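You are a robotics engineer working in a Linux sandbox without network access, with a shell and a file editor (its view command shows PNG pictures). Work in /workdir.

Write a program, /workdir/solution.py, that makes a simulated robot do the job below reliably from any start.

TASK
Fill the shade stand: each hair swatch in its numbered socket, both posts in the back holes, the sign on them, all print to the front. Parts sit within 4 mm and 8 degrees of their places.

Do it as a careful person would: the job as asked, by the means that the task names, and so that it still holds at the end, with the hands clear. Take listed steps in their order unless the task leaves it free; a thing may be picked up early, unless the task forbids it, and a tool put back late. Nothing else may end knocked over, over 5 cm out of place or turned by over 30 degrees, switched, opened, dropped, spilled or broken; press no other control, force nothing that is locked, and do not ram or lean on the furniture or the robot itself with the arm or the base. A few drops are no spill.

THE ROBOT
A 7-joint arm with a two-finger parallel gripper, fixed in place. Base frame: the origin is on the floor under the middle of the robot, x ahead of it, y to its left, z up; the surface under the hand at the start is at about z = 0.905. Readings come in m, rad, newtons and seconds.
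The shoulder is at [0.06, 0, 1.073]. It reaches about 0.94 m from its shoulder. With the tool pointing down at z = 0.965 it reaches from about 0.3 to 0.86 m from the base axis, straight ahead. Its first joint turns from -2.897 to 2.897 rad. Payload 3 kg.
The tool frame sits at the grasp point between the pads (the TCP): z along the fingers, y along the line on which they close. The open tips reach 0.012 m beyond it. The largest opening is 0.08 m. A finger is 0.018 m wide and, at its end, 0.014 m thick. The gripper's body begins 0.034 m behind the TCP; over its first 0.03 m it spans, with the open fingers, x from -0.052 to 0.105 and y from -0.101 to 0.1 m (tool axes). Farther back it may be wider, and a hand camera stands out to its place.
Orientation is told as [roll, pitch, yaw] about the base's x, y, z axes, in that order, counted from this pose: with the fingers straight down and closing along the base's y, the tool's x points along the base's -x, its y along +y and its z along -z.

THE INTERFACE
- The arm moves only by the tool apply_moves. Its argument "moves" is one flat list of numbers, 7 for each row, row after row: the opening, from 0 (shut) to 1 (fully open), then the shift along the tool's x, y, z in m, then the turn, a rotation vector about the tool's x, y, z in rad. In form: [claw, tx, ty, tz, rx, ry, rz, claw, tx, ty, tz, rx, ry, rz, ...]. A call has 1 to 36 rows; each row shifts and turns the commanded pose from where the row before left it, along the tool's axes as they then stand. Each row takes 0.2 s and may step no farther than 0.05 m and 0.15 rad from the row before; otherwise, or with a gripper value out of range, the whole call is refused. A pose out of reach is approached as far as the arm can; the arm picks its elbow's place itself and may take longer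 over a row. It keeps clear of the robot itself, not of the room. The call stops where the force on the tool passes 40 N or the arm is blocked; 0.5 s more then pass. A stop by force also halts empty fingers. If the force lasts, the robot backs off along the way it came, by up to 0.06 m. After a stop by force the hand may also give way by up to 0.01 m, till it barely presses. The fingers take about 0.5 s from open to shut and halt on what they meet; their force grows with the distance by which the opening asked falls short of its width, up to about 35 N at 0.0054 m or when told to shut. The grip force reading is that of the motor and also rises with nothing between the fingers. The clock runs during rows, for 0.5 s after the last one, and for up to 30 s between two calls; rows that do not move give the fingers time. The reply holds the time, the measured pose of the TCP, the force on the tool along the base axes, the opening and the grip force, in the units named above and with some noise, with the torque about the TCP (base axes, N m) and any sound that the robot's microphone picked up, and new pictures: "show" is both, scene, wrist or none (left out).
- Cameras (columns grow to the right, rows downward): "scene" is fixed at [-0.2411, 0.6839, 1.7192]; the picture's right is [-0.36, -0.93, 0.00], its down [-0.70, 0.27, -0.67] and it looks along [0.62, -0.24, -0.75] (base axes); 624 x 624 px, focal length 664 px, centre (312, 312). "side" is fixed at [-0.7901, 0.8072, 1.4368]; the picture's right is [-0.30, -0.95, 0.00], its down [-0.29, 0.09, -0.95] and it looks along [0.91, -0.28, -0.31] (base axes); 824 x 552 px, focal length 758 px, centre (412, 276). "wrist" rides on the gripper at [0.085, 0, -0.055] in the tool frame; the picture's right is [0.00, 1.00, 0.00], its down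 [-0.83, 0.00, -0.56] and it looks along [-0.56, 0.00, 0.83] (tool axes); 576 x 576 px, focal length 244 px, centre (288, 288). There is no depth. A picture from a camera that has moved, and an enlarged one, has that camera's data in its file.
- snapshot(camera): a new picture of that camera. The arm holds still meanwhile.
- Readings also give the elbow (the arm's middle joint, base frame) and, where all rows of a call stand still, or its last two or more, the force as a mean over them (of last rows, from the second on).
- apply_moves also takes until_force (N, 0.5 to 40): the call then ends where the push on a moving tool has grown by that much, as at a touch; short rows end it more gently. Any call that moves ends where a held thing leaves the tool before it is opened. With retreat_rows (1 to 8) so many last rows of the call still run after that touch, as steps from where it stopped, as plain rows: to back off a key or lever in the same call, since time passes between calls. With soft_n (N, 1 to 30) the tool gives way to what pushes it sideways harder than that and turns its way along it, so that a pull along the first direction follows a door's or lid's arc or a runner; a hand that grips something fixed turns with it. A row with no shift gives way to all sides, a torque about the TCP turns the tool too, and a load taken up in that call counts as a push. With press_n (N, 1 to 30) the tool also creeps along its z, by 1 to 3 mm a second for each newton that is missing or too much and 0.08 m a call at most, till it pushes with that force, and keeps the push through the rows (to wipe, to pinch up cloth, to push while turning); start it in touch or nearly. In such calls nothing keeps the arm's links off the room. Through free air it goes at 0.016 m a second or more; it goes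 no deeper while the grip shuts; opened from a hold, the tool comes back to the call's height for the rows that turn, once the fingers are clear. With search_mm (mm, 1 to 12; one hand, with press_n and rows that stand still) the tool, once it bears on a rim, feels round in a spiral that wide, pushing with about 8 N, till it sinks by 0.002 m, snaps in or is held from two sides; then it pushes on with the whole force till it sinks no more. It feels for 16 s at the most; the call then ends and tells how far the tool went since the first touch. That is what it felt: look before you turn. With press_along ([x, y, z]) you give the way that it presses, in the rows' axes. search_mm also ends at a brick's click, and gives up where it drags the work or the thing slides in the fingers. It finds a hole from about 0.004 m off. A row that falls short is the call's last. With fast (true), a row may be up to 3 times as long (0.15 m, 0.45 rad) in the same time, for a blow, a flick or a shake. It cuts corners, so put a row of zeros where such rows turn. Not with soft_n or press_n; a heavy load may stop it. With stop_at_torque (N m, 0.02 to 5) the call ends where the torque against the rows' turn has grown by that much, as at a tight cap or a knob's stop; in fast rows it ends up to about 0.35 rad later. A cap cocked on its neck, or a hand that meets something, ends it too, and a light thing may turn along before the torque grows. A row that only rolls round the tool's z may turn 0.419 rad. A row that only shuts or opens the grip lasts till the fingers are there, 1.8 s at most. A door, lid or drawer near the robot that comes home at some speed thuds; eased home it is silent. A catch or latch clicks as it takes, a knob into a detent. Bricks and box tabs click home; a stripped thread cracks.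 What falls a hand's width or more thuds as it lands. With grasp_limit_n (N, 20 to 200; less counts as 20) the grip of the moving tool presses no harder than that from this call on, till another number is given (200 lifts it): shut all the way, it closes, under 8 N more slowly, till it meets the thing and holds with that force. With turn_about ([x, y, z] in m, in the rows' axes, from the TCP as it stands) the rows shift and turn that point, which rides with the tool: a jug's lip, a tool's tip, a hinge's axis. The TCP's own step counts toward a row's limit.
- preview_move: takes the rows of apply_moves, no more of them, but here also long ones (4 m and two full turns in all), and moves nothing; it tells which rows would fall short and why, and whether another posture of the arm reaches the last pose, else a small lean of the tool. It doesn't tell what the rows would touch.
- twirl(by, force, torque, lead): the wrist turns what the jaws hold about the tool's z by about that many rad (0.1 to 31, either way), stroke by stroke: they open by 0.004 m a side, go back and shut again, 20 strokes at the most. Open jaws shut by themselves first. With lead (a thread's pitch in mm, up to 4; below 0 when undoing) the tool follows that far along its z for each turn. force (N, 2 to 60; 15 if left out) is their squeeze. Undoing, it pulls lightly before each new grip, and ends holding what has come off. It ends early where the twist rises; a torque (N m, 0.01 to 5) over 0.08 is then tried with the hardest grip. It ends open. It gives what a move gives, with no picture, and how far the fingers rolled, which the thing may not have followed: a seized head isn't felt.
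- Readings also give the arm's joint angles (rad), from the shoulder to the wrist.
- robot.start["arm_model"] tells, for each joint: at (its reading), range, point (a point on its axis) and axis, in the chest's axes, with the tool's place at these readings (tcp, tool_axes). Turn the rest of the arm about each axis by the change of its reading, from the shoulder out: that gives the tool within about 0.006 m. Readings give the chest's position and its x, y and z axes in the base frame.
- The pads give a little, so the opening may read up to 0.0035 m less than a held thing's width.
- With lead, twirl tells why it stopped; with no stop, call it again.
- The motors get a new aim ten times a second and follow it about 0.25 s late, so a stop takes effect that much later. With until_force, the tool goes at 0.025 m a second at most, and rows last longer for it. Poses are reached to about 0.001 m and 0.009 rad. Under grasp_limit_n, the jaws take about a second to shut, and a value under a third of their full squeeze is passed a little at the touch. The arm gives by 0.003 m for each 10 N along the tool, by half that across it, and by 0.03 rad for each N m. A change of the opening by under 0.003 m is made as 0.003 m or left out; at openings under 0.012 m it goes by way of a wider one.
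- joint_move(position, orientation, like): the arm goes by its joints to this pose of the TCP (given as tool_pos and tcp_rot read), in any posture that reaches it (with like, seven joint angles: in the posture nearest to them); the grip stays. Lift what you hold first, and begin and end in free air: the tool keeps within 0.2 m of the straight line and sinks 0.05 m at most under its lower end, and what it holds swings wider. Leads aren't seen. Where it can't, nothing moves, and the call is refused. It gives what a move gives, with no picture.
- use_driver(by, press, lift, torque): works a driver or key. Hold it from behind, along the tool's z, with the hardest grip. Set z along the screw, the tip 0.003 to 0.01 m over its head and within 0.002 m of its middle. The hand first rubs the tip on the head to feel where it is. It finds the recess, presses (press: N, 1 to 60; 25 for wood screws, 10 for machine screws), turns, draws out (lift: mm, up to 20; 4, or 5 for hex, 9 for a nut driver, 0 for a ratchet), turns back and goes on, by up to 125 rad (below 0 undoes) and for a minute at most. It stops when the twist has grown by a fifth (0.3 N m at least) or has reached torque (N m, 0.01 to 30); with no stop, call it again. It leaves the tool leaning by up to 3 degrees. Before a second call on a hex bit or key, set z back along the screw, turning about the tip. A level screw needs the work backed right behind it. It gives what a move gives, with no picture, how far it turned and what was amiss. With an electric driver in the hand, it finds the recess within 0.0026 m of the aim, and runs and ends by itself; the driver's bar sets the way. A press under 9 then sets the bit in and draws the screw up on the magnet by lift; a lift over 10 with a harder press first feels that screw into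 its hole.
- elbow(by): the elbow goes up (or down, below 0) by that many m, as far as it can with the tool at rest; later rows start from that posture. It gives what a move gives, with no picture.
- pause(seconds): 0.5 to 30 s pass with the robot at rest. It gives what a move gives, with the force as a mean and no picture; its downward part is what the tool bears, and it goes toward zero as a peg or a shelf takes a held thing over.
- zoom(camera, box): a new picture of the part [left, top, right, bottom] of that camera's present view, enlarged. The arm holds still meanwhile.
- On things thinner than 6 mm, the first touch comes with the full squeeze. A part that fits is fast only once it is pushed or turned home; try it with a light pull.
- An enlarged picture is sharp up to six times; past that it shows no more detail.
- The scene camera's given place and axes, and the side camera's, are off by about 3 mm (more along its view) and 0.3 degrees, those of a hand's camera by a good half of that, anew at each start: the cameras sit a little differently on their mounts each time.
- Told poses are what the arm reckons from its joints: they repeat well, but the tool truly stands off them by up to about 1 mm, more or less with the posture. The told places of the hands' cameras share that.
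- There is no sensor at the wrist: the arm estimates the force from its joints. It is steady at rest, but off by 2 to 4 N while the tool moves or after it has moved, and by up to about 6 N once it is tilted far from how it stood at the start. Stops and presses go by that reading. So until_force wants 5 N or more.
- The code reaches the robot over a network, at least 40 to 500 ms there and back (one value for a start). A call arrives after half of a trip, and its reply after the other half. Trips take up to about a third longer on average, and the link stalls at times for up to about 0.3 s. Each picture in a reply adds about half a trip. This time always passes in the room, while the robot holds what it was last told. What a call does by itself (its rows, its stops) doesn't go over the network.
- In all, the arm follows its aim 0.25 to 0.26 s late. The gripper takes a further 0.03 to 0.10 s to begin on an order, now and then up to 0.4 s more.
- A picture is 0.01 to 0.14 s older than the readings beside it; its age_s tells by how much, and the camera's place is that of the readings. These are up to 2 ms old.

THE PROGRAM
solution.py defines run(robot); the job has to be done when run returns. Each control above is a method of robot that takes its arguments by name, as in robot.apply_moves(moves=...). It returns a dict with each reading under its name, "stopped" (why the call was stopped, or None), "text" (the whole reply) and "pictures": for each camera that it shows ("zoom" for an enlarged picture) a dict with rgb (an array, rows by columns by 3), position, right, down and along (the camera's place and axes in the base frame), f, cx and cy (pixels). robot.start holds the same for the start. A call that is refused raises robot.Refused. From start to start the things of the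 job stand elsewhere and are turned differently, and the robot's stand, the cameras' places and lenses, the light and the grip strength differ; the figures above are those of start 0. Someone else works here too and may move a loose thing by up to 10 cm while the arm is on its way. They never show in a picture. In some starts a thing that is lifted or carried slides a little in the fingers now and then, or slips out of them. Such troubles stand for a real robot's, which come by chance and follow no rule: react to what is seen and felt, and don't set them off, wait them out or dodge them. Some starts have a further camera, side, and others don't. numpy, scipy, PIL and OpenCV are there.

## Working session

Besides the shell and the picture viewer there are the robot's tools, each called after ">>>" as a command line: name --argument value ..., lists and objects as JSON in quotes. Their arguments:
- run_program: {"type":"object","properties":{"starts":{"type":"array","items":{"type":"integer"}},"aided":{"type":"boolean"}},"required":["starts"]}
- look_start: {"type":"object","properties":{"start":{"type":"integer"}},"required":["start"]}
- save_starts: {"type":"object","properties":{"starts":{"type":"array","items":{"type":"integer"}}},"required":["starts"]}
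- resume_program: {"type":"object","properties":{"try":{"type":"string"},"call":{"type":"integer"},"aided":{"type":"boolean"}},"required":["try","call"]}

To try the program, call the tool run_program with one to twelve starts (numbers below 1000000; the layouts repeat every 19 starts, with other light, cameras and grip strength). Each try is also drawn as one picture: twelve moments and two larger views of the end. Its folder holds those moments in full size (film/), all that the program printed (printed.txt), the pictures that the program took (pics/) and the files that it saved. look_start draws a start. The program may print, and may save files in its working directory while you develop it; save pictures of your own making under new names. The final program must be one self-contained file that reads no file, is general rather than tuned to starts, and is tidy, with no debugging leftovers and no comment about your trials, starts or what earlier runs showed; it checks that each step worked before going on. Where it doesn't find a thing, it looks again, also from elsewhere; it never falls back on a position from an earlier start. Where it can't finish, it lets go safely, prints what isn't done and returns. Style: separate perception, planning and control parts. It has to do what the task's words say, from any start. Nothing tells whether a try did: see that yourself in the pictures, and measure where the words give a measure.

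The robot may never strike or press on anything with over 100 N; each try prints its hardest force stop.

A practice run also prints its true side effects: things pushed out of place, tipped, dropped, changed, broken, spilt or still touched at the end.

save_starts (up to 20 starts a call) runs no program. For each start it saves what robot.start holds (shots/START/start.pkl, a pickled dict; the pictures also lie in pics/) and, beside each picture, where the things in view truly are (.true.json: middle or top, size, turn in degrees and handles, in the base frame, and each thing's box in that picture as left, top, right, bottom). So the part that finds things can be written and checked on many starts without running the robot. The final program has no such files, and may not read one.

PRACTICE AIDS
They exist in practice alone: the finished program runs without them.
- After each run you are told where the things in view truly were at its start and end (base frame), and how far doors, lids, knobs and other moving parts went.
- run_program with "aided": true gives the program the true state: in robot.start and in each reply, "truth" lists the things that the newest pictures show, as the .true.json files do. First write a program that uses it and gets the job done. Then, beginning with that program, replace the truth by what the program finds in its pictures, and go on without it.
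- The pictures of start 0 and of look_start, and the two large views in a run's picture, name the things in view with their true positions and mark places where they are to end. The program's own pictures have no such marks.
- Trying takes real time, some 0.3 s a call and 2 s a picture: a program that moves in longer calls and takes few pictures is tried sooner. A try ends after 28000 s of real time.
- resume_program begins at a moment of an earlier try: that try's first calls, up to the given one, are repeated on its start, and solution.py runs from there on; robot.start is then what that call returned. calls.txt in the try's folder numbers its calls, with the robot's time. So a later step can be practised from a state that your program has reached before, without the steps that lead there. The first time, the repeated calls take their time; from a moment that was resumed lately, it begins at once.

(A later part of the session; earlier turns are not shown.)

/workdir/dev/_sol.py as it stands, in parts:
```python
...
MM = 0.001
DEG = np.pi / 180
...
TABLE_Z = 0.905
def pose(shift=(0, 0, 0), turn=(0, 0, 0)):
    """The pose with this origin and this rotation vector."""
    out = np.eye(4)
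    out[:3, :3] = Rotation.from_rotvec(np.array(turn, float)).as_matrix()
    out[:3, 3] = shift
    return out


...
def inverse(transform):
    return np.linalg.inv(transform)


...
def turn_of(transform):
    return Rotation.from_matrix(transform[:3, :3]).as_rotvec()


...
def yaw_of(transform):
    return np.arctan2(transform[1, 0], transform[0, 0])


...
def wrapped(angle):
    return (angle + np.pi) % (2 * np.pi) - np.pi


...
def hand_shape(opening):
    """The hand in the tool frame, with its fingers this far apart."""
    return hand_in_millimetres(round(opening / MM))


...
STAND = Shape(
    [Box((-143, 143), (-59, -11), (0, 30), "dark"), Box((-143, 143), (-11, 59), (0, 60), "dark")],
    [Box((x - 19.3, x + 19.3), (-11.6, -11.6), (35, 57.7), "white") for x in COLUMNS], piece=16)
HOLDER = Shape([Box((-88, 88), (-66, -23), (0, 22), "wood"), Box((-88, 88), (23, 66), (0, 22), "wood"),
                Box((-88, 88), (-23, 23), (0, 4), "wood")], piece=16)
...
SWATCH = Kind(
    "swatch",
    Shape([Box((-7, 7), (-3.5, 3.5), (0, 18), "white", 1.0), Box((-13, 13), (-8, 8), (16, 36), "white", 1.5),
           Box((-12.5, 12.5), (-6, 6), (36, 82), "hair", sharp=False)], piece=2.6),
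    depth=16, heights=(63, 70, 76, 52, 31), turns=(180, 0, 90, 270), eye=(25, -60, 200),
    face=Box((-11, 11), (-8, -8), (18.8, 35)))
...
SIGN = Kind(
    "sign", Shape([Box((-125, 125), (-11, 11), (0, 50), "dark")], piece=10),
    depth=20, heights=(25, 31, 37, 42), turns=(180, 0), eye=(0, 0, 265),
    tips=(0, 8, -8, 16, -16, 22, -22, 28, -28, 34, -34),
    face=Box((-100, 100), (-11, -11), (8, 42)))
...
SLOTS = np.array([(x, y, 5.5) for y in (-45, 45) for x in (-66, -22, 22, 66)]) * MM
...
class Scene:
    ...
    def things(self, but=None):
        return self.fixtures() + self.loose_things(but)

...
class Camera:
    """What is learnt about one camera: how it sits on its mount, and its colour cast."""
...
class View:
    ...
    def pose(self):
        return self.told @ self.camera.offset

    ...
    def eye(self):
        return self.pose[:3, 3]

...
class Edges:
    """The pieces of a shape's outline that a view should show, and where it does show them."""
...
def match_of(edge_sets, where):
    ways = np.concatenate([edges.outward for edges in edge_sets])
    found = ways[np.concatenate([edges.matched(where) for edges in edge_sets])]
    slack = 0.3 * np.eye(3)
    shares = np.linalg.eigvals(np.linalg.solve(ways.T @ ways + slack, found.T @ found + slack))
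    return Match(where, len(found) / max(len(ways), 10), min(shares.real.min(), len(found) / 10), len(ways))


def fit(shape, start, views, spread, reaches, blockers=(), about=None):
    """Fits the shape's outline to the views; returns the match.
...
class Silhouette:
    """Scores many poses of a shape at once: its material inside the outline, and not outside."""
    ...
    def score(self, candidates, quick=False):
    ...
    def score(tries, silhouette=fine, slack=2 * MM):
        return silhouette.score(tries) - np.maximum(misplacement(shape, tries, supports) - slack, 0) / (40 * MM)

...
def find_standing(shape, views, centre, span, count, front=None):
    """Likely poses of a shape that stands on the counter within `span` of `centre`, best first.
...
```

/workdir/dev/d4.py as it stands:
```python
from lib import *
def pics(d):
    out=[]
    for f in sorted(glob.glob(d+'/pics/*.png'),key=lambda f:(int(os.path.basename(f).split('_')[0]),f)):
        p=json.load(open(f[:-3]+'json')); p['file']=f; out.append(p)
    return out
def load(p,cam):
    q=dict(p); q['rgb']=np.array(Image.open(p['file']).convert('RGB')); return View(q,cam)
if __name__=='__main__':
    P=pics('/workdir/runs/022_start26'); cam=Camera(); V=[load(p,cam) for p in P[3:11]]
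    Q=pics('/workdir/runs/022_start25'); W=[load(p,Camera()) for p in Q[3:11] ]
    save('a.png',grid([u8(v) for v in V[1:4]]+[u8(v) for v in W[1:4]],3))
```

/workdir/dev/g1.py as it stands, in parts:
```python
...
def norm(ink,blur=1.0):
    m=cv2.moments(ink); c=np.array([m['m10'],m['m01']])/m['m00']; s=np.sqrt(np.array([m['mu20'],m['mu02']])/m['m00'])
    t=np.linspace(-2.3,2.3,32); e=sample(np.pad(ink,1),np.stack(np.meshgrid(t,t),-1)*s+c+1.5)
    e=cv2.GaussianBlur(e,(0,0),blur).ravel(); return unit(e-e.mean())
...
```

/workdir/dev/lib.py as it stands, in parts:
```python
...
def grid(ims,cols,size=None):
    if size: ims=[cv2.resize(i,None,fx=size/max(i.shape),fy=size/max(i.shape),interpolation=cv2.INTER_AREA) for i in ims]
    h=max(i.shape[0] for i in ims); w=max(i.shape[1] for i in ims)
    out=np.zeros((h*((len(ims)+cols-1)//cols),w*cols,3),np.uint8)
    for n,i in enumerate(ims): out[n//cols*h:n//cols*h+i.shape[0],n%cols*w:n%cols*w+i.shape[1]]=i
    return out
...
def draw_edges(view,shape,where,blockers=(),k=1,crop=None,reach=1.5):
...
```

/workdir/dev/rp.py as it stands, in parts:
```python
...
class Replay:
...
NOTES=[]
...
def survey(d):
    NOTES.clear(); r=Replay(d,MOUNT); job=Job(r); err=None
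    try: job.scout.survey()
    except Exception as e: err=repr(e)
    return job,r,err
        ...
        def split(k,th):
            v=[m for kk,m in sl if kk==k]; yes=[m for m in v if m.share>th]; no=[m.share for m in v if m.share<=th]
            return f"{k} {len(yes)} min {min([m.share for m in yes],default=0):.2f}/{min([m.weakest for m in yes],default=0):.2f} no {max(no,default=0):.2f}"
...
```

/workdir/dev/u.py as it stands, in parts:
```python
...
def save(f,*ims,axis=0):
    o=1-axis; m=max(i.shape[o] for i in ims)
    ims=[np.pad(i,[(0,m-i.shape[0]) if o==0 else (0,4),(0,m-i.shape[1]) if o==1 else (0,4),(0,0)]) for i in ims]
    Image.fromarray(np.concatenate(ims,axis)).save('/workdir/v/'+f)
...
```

View /workdir/v/a.png

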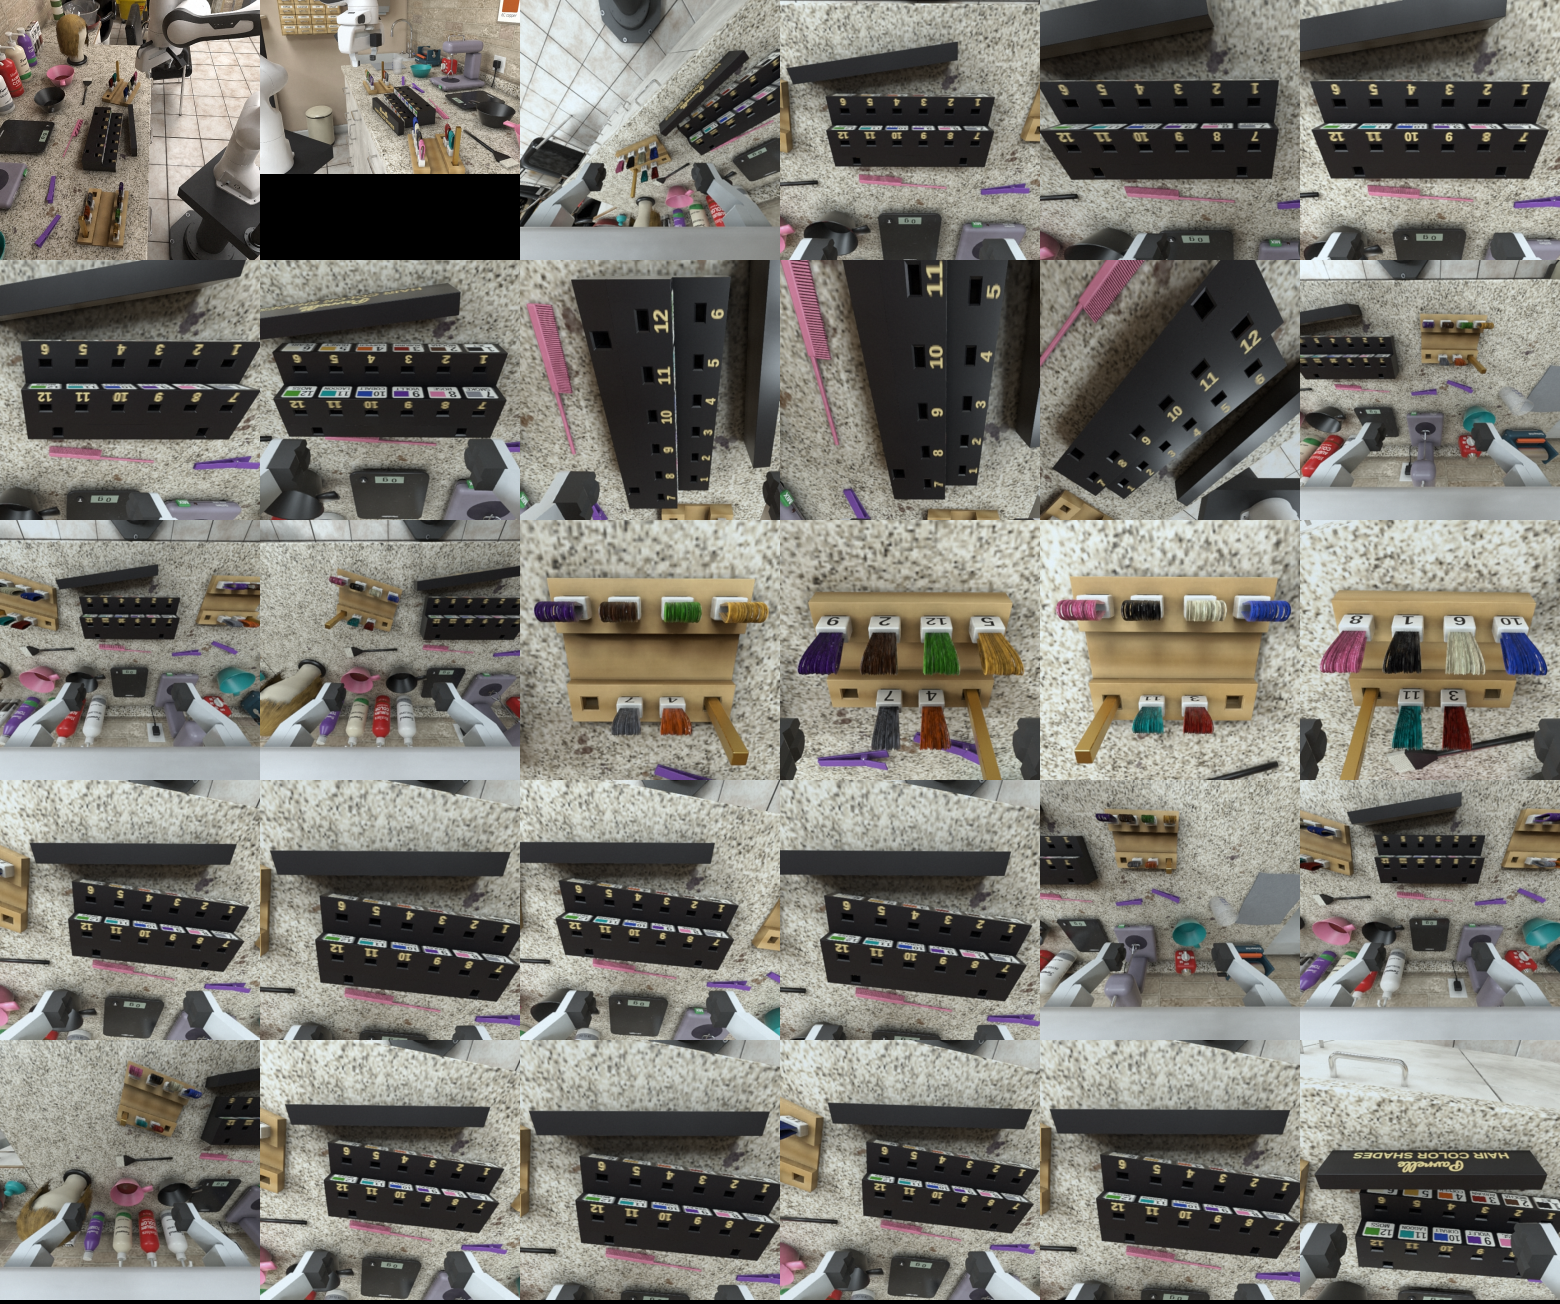

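```bash
cd /workdir/dev; cat > h4.py <<'E'
from rp import *
d='/workdir/runs/'+sys.argv[1]
job,r,err=survey(d); sc=job.scene; cam=job.scout.eyes.cameras['wrist']; print(err,sc.stand[:3,3]*1000,yaw_of(sc.stand)/DEG,cam.offset[:3,3]/MM,turn_of(cam.offset)/DEG)
P=pics(d); P=[p for p in P if not os.path.basename(p['file']).startswith('000')]
def V(i):
    v=load(P[i],cam); v.hand=(hand_shape(0.08),v.told@inverse(job.scout.eyes.mount)); return v
ims=[draw_edges(V(i),STAND,sc.stand) for i in range(8)]
for i in range(8):
    e=Edges(V(i),STAND,sc.stand,1.5*MM); print(i,match_of([e],sc.stand)[1:],P[i]['f'])
g=[n[2][1] for n in NOTES if n[:2]==('fit','match')]
print([f'{m.share:.2f}/{m.weakest:.2f}' for m in g])
ims.append(draw_edges(V(16),SIGN.shape,g[7].pose,sc.things()))
save('a.png',grid(ims,3))
E
python h4.py 023_start39; ls ../shots/1; python - <<'E'
import json
for t in json.load(open('/workdir/shots/1/pics/000_scene.true.json')):
    if 'stand' in t['name'] or 'sign' in t['name']: print(t)
E
```

```text
Setback('no place to look from is in reach') [443.325 373.739 904.862] -45.05057435262162 [2.661 1.176 0.186] [ 0.562 -0.209 -0.201]
0 (0.35365853658536583, np.float64(0.1818473031039385), 82) 407.7
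1 (0.7105263157894737, np.float64(0.38478157378786676), 76) 368.2
2 (0.7804878048780488, np.float64(0.6758052560601178), 82) 363.4
3 (0.7631578947368421, np.float64(0.5951904691037367), 76) 368.2
4 (0.896551724137931, np.float64(0.8052557334648823), 87) 442.3
5 (0.7457627118644068, np.float64(0.384874991351037), 59) 468.8
6 (0.8333333333333334, np.float64(0.4454704255791677), 36) 387.4
7 (0.6444444444444445, np.float64(0.16113800981772775), 45) 395.1
['0.57/0.16', '0.59/0.17', '0.63/0.17', '0.63/0.17', '0.56/0.16', '0.56/0.16', '0.48/0.09', '0.61/0.17', '0.44/0.15', '0.48/0.16', '0.46/0.09', '0.48/0.15', '0.54/0.16', '0.56/0.16', '0.59/0.16', '0.57/0.16', '0.57/0.16', '0.57/0.16', '0.61/0.17', '0.63/0.17', '0.63/0.17', '0.57/0.16', '0.52/0.09', '0.61/0.17']
pics
start.pklTraceback (most recent call last):
  File "<stdin>", line 3, in <module>
TypeError: string indices must be integers, not 'str'
```

View /workdir/v/a.png

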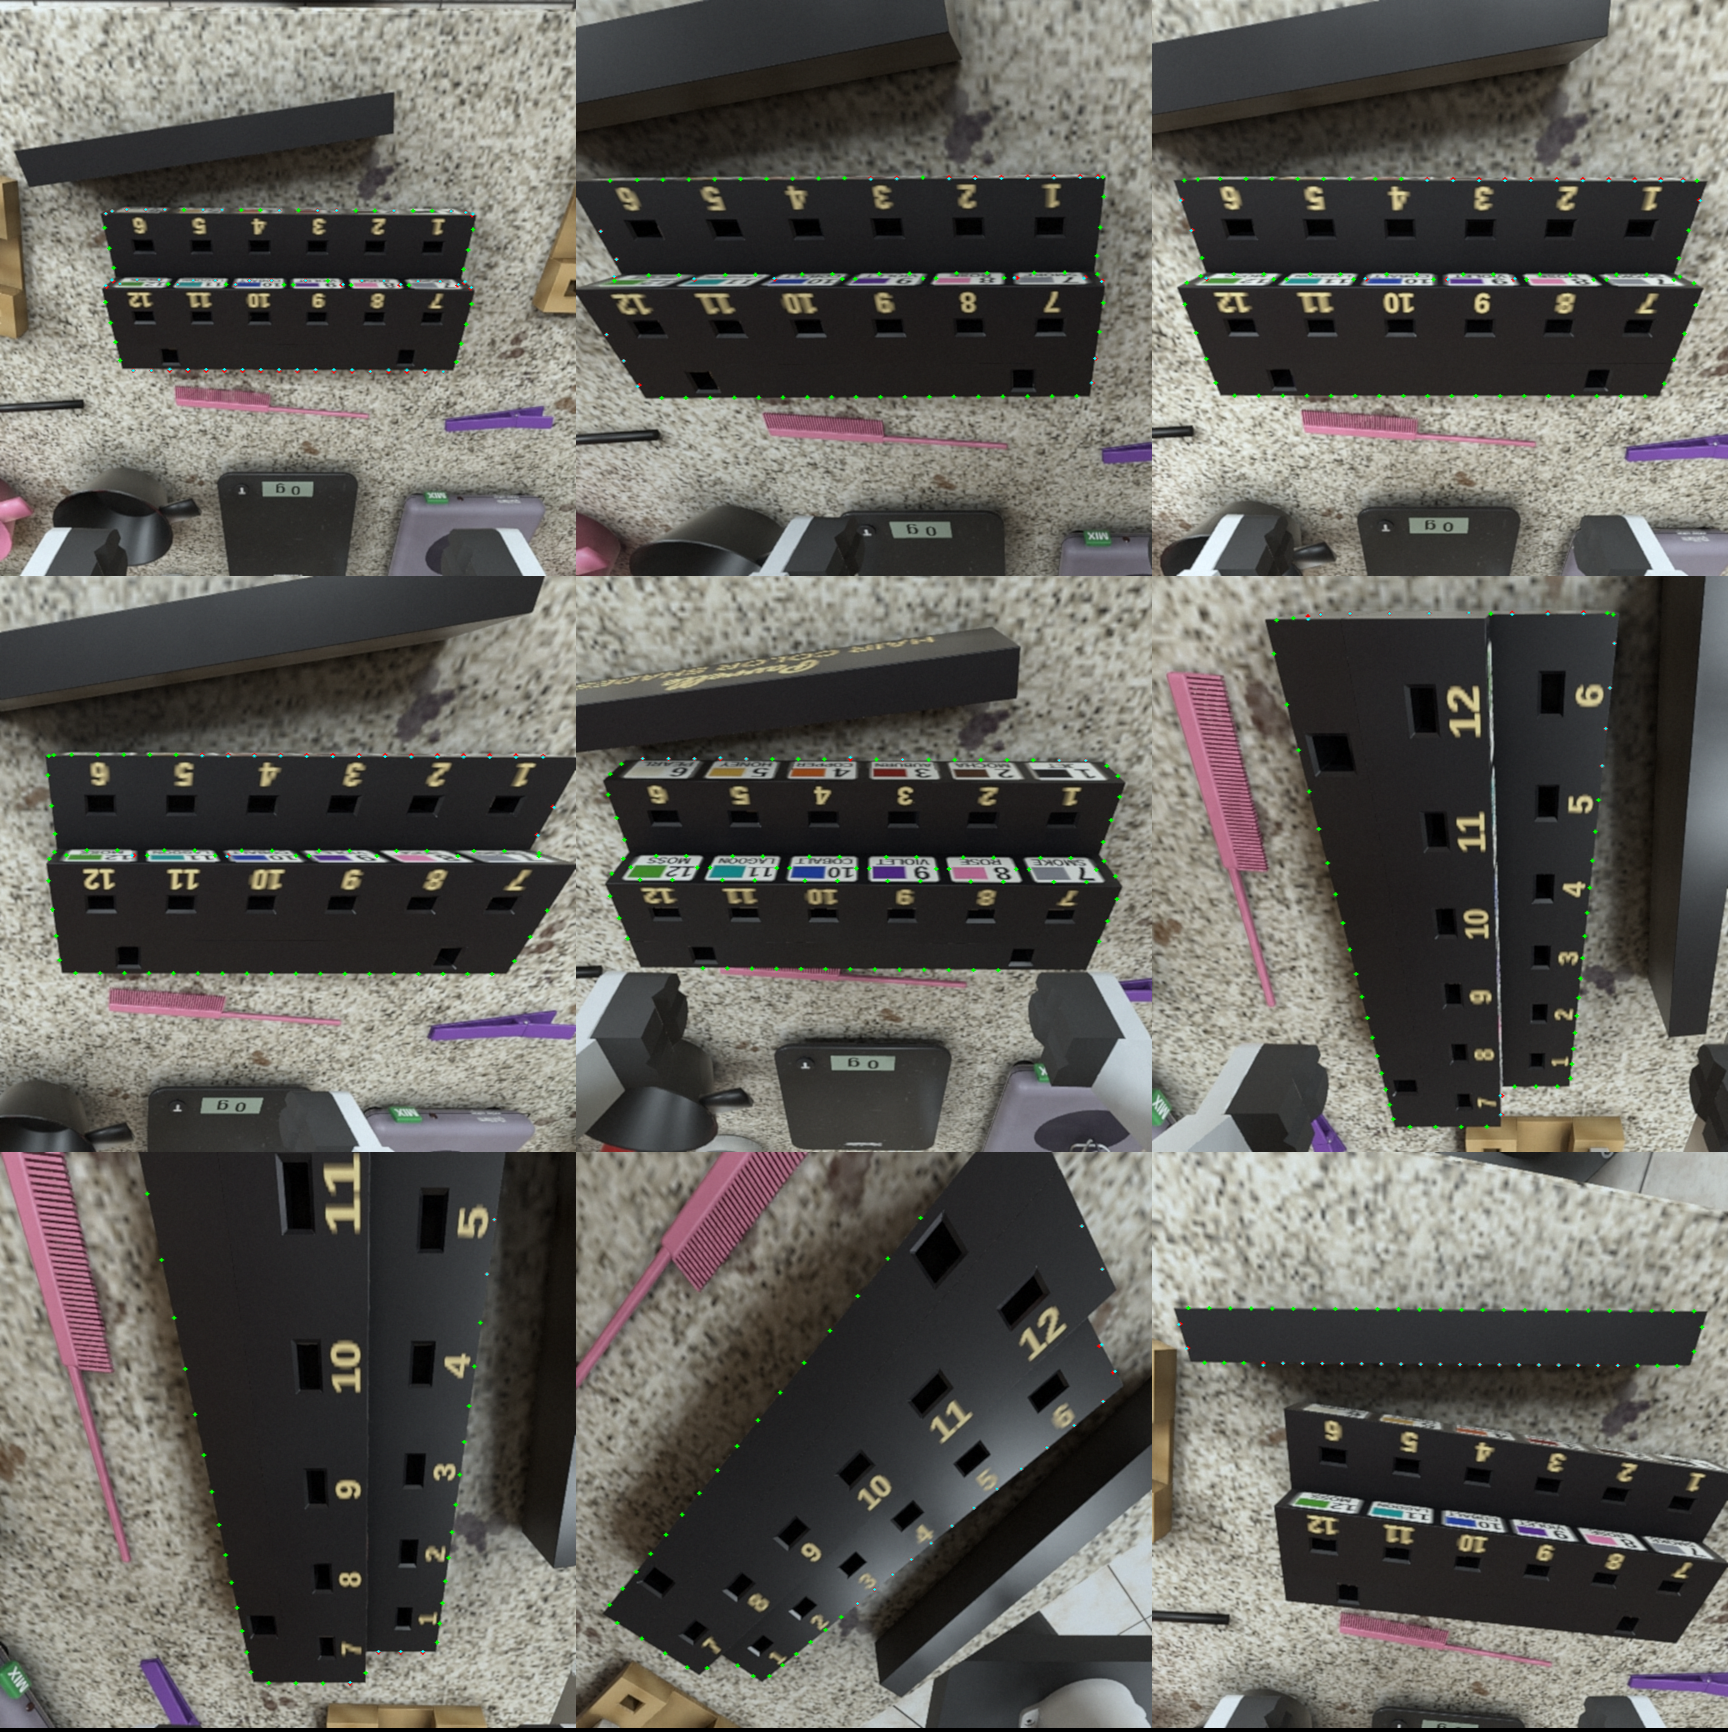

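```bash
cd /workdir/dev; head -c 600 ../shots/1/pics/000_scene.true.json; echo; cat > h5.py <<'E'
from rp import *
ims=[]
for name in sys.argv[1:]:
  d='/workdir/runs/'+name
  job,r,err=survey(d); sc=job.scene; cam=job.scout.eyes.cameras['wrist']; print(err,sc.stand[:3,3]*1000,yaw_of(sc.stand)/DEG,cam.offset[:3,3]/MM,turn_of(cam.offset)/DEG)
  P=pics(d); P=[p for p in P if not os.path.basename(p['file']).startswith('000')]
  def V(i):
    v=load(P[i],cam); v.hand=(hand_shape(0.08),v.told@inverse(job.scout.eyes.mount)); return v
  h=sc.holders[0]; ld=[(SWATCH.shape,h@pose(s)) for s in SLOTS]
  ims+=[draw_edges(V(i),HOLDER,h,ld) for i in (11,12)]
  for z in (0,1,2):
    m=fit(HOLDER,h,[V(11),V(12)],(2,2,z,0,0,1),(3,2,2,1),ld); print(z,(m.pose-h)[:3,3]/MM,m[1:])
  print([f'{n[2][1].share:.2f}' for n in NOTES if n[:2]==('fit','read_holder')])
save('a.png',grid(ims,2))
E
python h5.py 023_start35 023_start39
```

```text
{"time_s": 0.0, "things": [{"name": "black hair swatch", "centre": [0.613, 0.081, 0.952], "size": [0.026, 0.016, 0.082], "yaw": -61.0, "tilt": 0, "foot_top_z": [0.911, 0.993], "box": [386, 183, 403, 220]}, {"name": "brown hair swatch", "centre": [0.174, 0.519, 0.952], "size": [0.026, 0.016, 0.082], "yaw": -46.0, "tilt": 0, "foot_top_z": [0.911, 0.993], "box": [192, 445, 217, 489]}, {"name": "red hair swatch", "centre": [0.67, 0.163, 0.952], "size": [0.026, 0.016, 0.082], "yaw": -61.0, "tilt": 0, "foot_top_z": [0.911, 0.992], "box": [336, 173, 351, 209]}, {"name": "orange hair swatch", "centre"
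None [338.718 409.465 905.19 ] -44.981050909936585 [ 0.645 -1.002  1.924] [ 0.105  0.182 -0.154]
0 [0. 0. 0.] (0.4782608695652174, np.float64(0.23425416279713018), 46)
1 [ 0.128 -0.156  1.697] (0.7111111111111111, np.float64(0.3275481289177893), 45)
2 [ 0.13  -0.167  1.752] (0.7555555555555555, np.float64(0.4704725608335093), 45)
['0.88', '0.76', '0.76', '0.88', '0.00', '0.96', '0.51', '0.55', '0.00', '0.31', '1.00', '1.00', '0.98', '0.98', '0.00', '0.16', '0.91', '0.93', '0.00', '0.96']
Setback('no place to look from is in reach') [443.325 373.739 904.862] -45.05057435262162 [2.661 1.176 0.186] [ 0.562 -0.209 -0.201]
0 [-0.039  0.038  0.   ] (0.5555555555555556, np.float64(0.3843655911824868), 45)
1 [ 0.338 -0.318  1.764] (0.7777777777777778, np.float64(0.48386147679779734), 45)
2 [ 0.339 -0.328  1.824] (0.7777777777777778, np.float64(0.48385982238527137), 45)
['1.00', '1.00', '1.00', '0.84', '0.00', '0.98', '0.91', '0.79', '0.03', '0.27', '0.96', '1.00', '1.00', '0.92', '0.06', '0.33', '0.98', '0.95', '0.00', '0.96']
```

View /workdir/v/a.png

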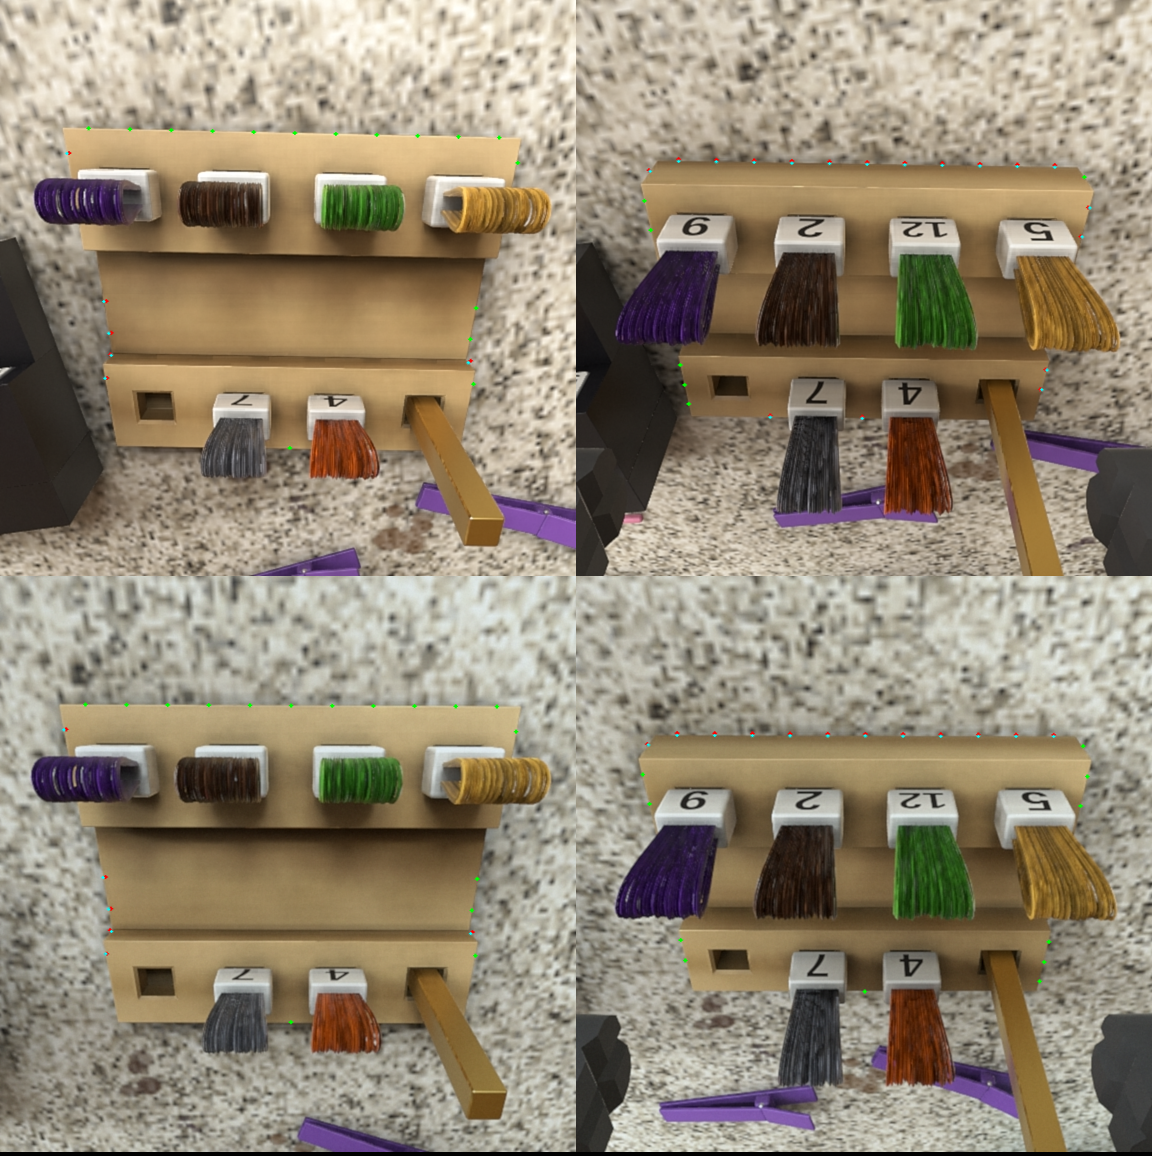

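```bash
cd /workdir/dev; nproc; cat > h6.py <<'E'
from d4 import *
from multiprocessing import Pool
def truth(layout):
    for f in glob.glob(f'/workdir/shots/{layout}/pics/*.true.json'):
        for t in json.load(open(f))['things']:
            if t['name']=='black shade sign': sg=t
            if t['name']=='black shade stand': return np.array(t['centre'][:2])
def one(d):
    n=int(d.split('start')[-1]) if 'start' in d else int(d.split('/')[-1])
    P=[p for p in (json.load(open(f))|{'file':f[:-4]+'png'} for f in sorted(glob.glob(d+'/pics/000_*.json')) if 'true' not in f)]
    V={os.path.basename(p['file'])[4:-4]:load(p,Camera()) for p in P}
    T=truth(n%19); out=f'{n:3d} {n%19:2d} '+('side' if 'side' in V else '    ')+f" z{V['wrist'].eye[2]:.2f} "
    for names in (('scene','wrist'),tuple(V)):
        views=[V[k] for k in names]; G=find_standing(STAND,views,TABLE_Z*Z,0.9,12); sc=Silhouette(STAND,views,20*MM,5*MM).score(np.array(G))
        ok=np.array([abs(wrapped(yaw_of(g)+45*DEG))<15*DEG and (np.linalg.norm(g[:2,3]-T)<0.06 if T is not None else 0.6<g[:2,3].sum()*0.707<0.72 and abs(g[0,3]-g[1,3])<0.25) for g in G])
        far=np.array([np.linalg.norm(g[:2,3]-(T if T is not None else G[ok.argmax()][:2,3]))>0.15 for g in G]); r=np.array([np.linalg.norm(g[:2,3]) for g in G]); ring=(r>0.42)&(r<0.85)
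        out+=f" | rank {ok.argmax() if ok.any() else -1} true {sc[ok].max(initial=0):.2f} far {sc[far].max(initial=0):.2f} ring {sc[far&ring].max(initial=0):.2f}"
    return out
if __name__=='__main__':
    D=[f'/workdir/shots/{i}' for i in range(19)]+sorted(glob.glob('/workdir/runs/019_*')+glob.glob('/workdir/runs/02[23]_*'))
    with Pool(4) as p:
        for o in p.imap(one,D): print(o,flush=True)
E
OMP_NUM_THREADS=1 python h6.py
```

```text
2
  0  0 side z1.31  | rank 0 true 1.06 far 0.00 ring 0.00 | rank 0 true 0.96 far 0.00 ring 0.00
  1  1 side z1.32  | rank 0 true 1.02 far 0.49 ring 0.00 | rank 0 true 1.01 far 0.00 ring 0.00
  2  2 side z1.24  | rank -1 true 0.00 far 0.00 ring 0.00 | rank -1 true 0.00 far 0.00 ring 0.00
  3  3 side z1.22  | rank 0 true 1.11 far 0.54 ring 0.54 | rank 0 true 0.72 far 0.46 ring 0.43
  4  4 side z1.32  | rank 0 true 1.02 far 0.57 ring 0.55 | rank 0 true 0.99 far 0.58 ring 0.00
  5  5 side z1.24  | rank 0 true 0.96 far 0.00 ring 0.00 | rank 0 true 0.95 far 0.00 ring 0.00
  6  6 side z1.26  | rank -1 true 0.00 far 0.52 ring 0.52 | rank -1 true 0.00 far 0.00 ring 0.00
  7  7 side z1.32  | rank 0 true 1.11 far 0.00 ring 0.00 | rank 0 true 1.06 far 0.00 ring 0.00
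  8  8 side z1.32  | rank 0 true 1.00 far 0.54 ring 0.00 | rank 0 true 0.94 far 0.00 ring 0.00
  9  9 side z1.27  | rank 0 true 1.12 far 0.58 ring 0.58 | rank 0 true 1.03 far 0.51 ring 0.51
 10 10 side z1.22  | rank 0 true 0.99 far 0.60 ring 0.00 | rank 0 true 1.00 far 0.48 ring 0.48
 11 11 side z1.31  | rank 0 true 1.12 far 0.52 ring 0.00 | rank 0 true 1.06 far 0.00 ring 0.00
 12 12 side z1.25  | rank -1 true 0.00 far 0.51 ring 0.00 | rank -1 true 0.00 far 0.00 ring 0.00
 13 13 side z1.24  | rank 0 true 0.88 far 0.49 ring 0.49 | rank 0 true 0.93 far 0.47 ring 0.47
 14 14 side z1.31  | rank 0 true 0.75 far 0.56 ring 0.51 | rank 0 true 0.83 far 0.51 ring 0.47
 15 15 side z1.24  | rank 0 true 1.04 far 0.58 ring 0.58 | rank 0 true 1.02 far 0.52 ring 0.52
 16 16 side z1.23  | rank -1 true 0.00 far 0.00 ring 0.00 | rank -1 true 0.00 far 0.49 ring 0.46
 17 17 side z1.32  | rank 0 true 1.07 far 0.53 ring 0.00 | rank 0 true 1.07 far 0.53 ring 0.53
 18 18 side z1.26  | rank 0 true 1.12 far 0.00 ring 0.00 | rank 0 true 0.78 far 0.47 ring 0.47
 19  0 side z1.24  | rank 0 true 0.78 far 0.56 ring 0.50 | rank 0 true 0.89 far 0.47 ring 0.47
 20  1 side z1.31  | rank 0 true 0.99 far 0.55 ring 0.00 | rank 0 true 0.96 far 0.47 ring 0.00
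 21  2 side z1.32  | rank -1 true 0.00 far 0.57 ring 0.00 | rank -1 true 0.00 far 0.00 ring 0.00
 22  3 side z1.31  | rank 0 true 1.07 far 0.53 ring 0.00 | rank 0 true 1.06 far 0.00 ring 0.00
 23  4 side z1.23  | rank 0 true 0.98 far 0.53 ring 0.51 | rank 0 true 1.00 far 0.00 ring 0.00
 24  5 side z1.23  | rank 0 true 0.72 far 0.50 ring 0.00 | rank 0 true 0.78 far 0.44 ring 0.00
 25  6 side z1.24  | rank -1 true 0.00 far 0.45 ring 0.45 | rank -1 true 0.00 far 0.00 ring 0.00
 26  7 side z1.22  | rank 0 true 0.98 far 0.61 ring 0.61 | rank 0 true 0.90 far 0.00 ring 0.00
 27  8 side z1.23  | rank 0 true 0.74 far 0.60 ring 0.60 | rank 0 true 0.87 far 0.48 ring 0.48
 28  9 side z1.25  | rank 0 true 1.09 far 0.56 ring 0.56 | rank 0 true 0.97 far 0.50 ring 0.50
 29 10 side z1.32  | rank 0 true 1.05 far 0.00 ring 0.00 | rank 0 true 1.01 far 0.00 ring 0.00
 30 11 side z1.27  | rank 0 true 0.95 far 0.55 ring 0.54 | rank 0 true 0.95 far 0.47 ring 0.47
 31 12 side z1.27  | rank -1 true 0.00 far 0.55 ring 0.51 | rank -1 true 0.00 far 0.48 ring 0.48
Still running in the background as job /tmp/bash_jobs.1000/2243e822c6b6 (pid 9156).
```

```bash
cd /workdir/dev; kill -- -$(cat /tmp/bash_jobs.1000/2243e822c6b6/pid) 2>/dev/null; cp -r ../src src_v5; cat ed.py; python - <<'E'
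import pickle
s=pickle.load(open('/workdir/shots/0/start.pkl','rb')); print([ (j['range']) for j in s['arm_model']['joints']] if 'joints' in s['arm_model'] else s['arm_model'])
E
cat > h7.py <<'E'
from lib import *
for d in sorted(glob.glob('/workdir/runs/02[01]_*')+glob.glob('/workdir/runs/01[4-8]_*')):
    if not os.path.exists(d+'/log.pkl'): continue
    log=pickle.load(open(d+'/log.pkl','rb')); J=np.array([l[2]['joint angles'] for l in log if 'joint angles' in l[2]])
    print(os.path.basename(d),J[:,0].min(),J[:,0].max(),abs(J[:,2]).max(),J[:,6].min(),J[:,6].max())
E
python h7.py
```

```text
def sub(f,a,b,n=1):
    f='/workdir/src/'+f if not f.startswith('/') else f
    s=open(f).read(); assert s.count(a)>=1,(f,a); open(f,'w').write(s.replace(a,b) if n==0 else s.replace(a,b,n))
def cut(f,a,b,new):
    f='/workdir/src/'+f if not f.startswith('/') else f
    s=open(f).read(); i=s.index(a); j=s.index(b,i+1) if b else len(s); open(f,'w').write(s[:i]+new+s[j:])
{'at': [0.45745, -0.19129, 0.04346, 1.81026, 0.00803, 1.5228, 0.49951], 'range': [[-2.86234, 2.86234], [-1.72788, 1.72788], [-2.86234, 2.86234], [0.10472, 3.03687], [-2.86234, 2.86234], [-0.57596, 3.12414], [-3.64774, 2.07694]], 'point': [[0.06, 0.0, 0.0], [0.06, 0.0, 0.0], [0.0061, -0.0265, 0.3102], [0.0771, 0.0124, 0.3259], [0.417, 0.1987, 0.3897], [0.417, 0.1987, 0.3897], [0.4942, 0.2408, 0.2827]], 'axis': [[0.0, 0.0, 1.0], [-0.4417, 0.8972, 0.0], [-0.1705, -0.084, 0.9818], [-0.4795, 0.8775, -0.0082], [0.8767, 0.4786, -0.0484], [-0.4792, 0.8777, -0.0002], [-0.0003, -0.0004, -1.0]], 'slides': [False, False, False, False, False, False, False], 'tcp': [0.4941, 0.2408, 0.1827], 'tool_axes': [[-1.0, -0.0003, 0.0003], [-0.0003, 1.0, -0.0004], [-0.0003, -0.0004, -1.0]]}
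014_start1 0.072 1.379 0.749 -3.286 1.747
014_start11 0.255 1.354 0.876 -3.19 1.044
014_start13 -0.005 1.801 0.845 -3.323 1.648
014_start16 -0.342 1.501 0.962 -3.316 1.848
014_start2 -0.087 1.243 1.038 -3.245 1.866
014_start5 0.098 1.45 0.627 -3.381 1.679
014_start8 0.229 1.527 0.658 -3.318 1.719
014_start9 0.288 1.55 0.635 -3.307 1.513
015_start3 0.717 1.295 0.408 -2.173 0.852
015_start7 0.744 1.299 0.529 -2.365 1.115
016_start3 0.26 1.758 0.892 -3.407 1.93
016_start7 0.051 1.653 0.998 -3.327 2.023
017_start10 0.419 1.99 1.016 -3.374 1.918
017_start12 0.34 1.826 1.248 -3.313 1.916
017_start4 0.396 1.838 0.901 -3.316 1.845
018_start0 0.414 1.452 0.508 -2.115 1.628
018_start6 -0.515 1.895 1.379 -3.4 1.805
020_start0 0.188 1.524 1.037 -3.327 1.587
020_start11 -0.094 1.47 0.876 -2.244 1.115
020_start6 0.101 2.845 2.168 -2.95 1.744
```

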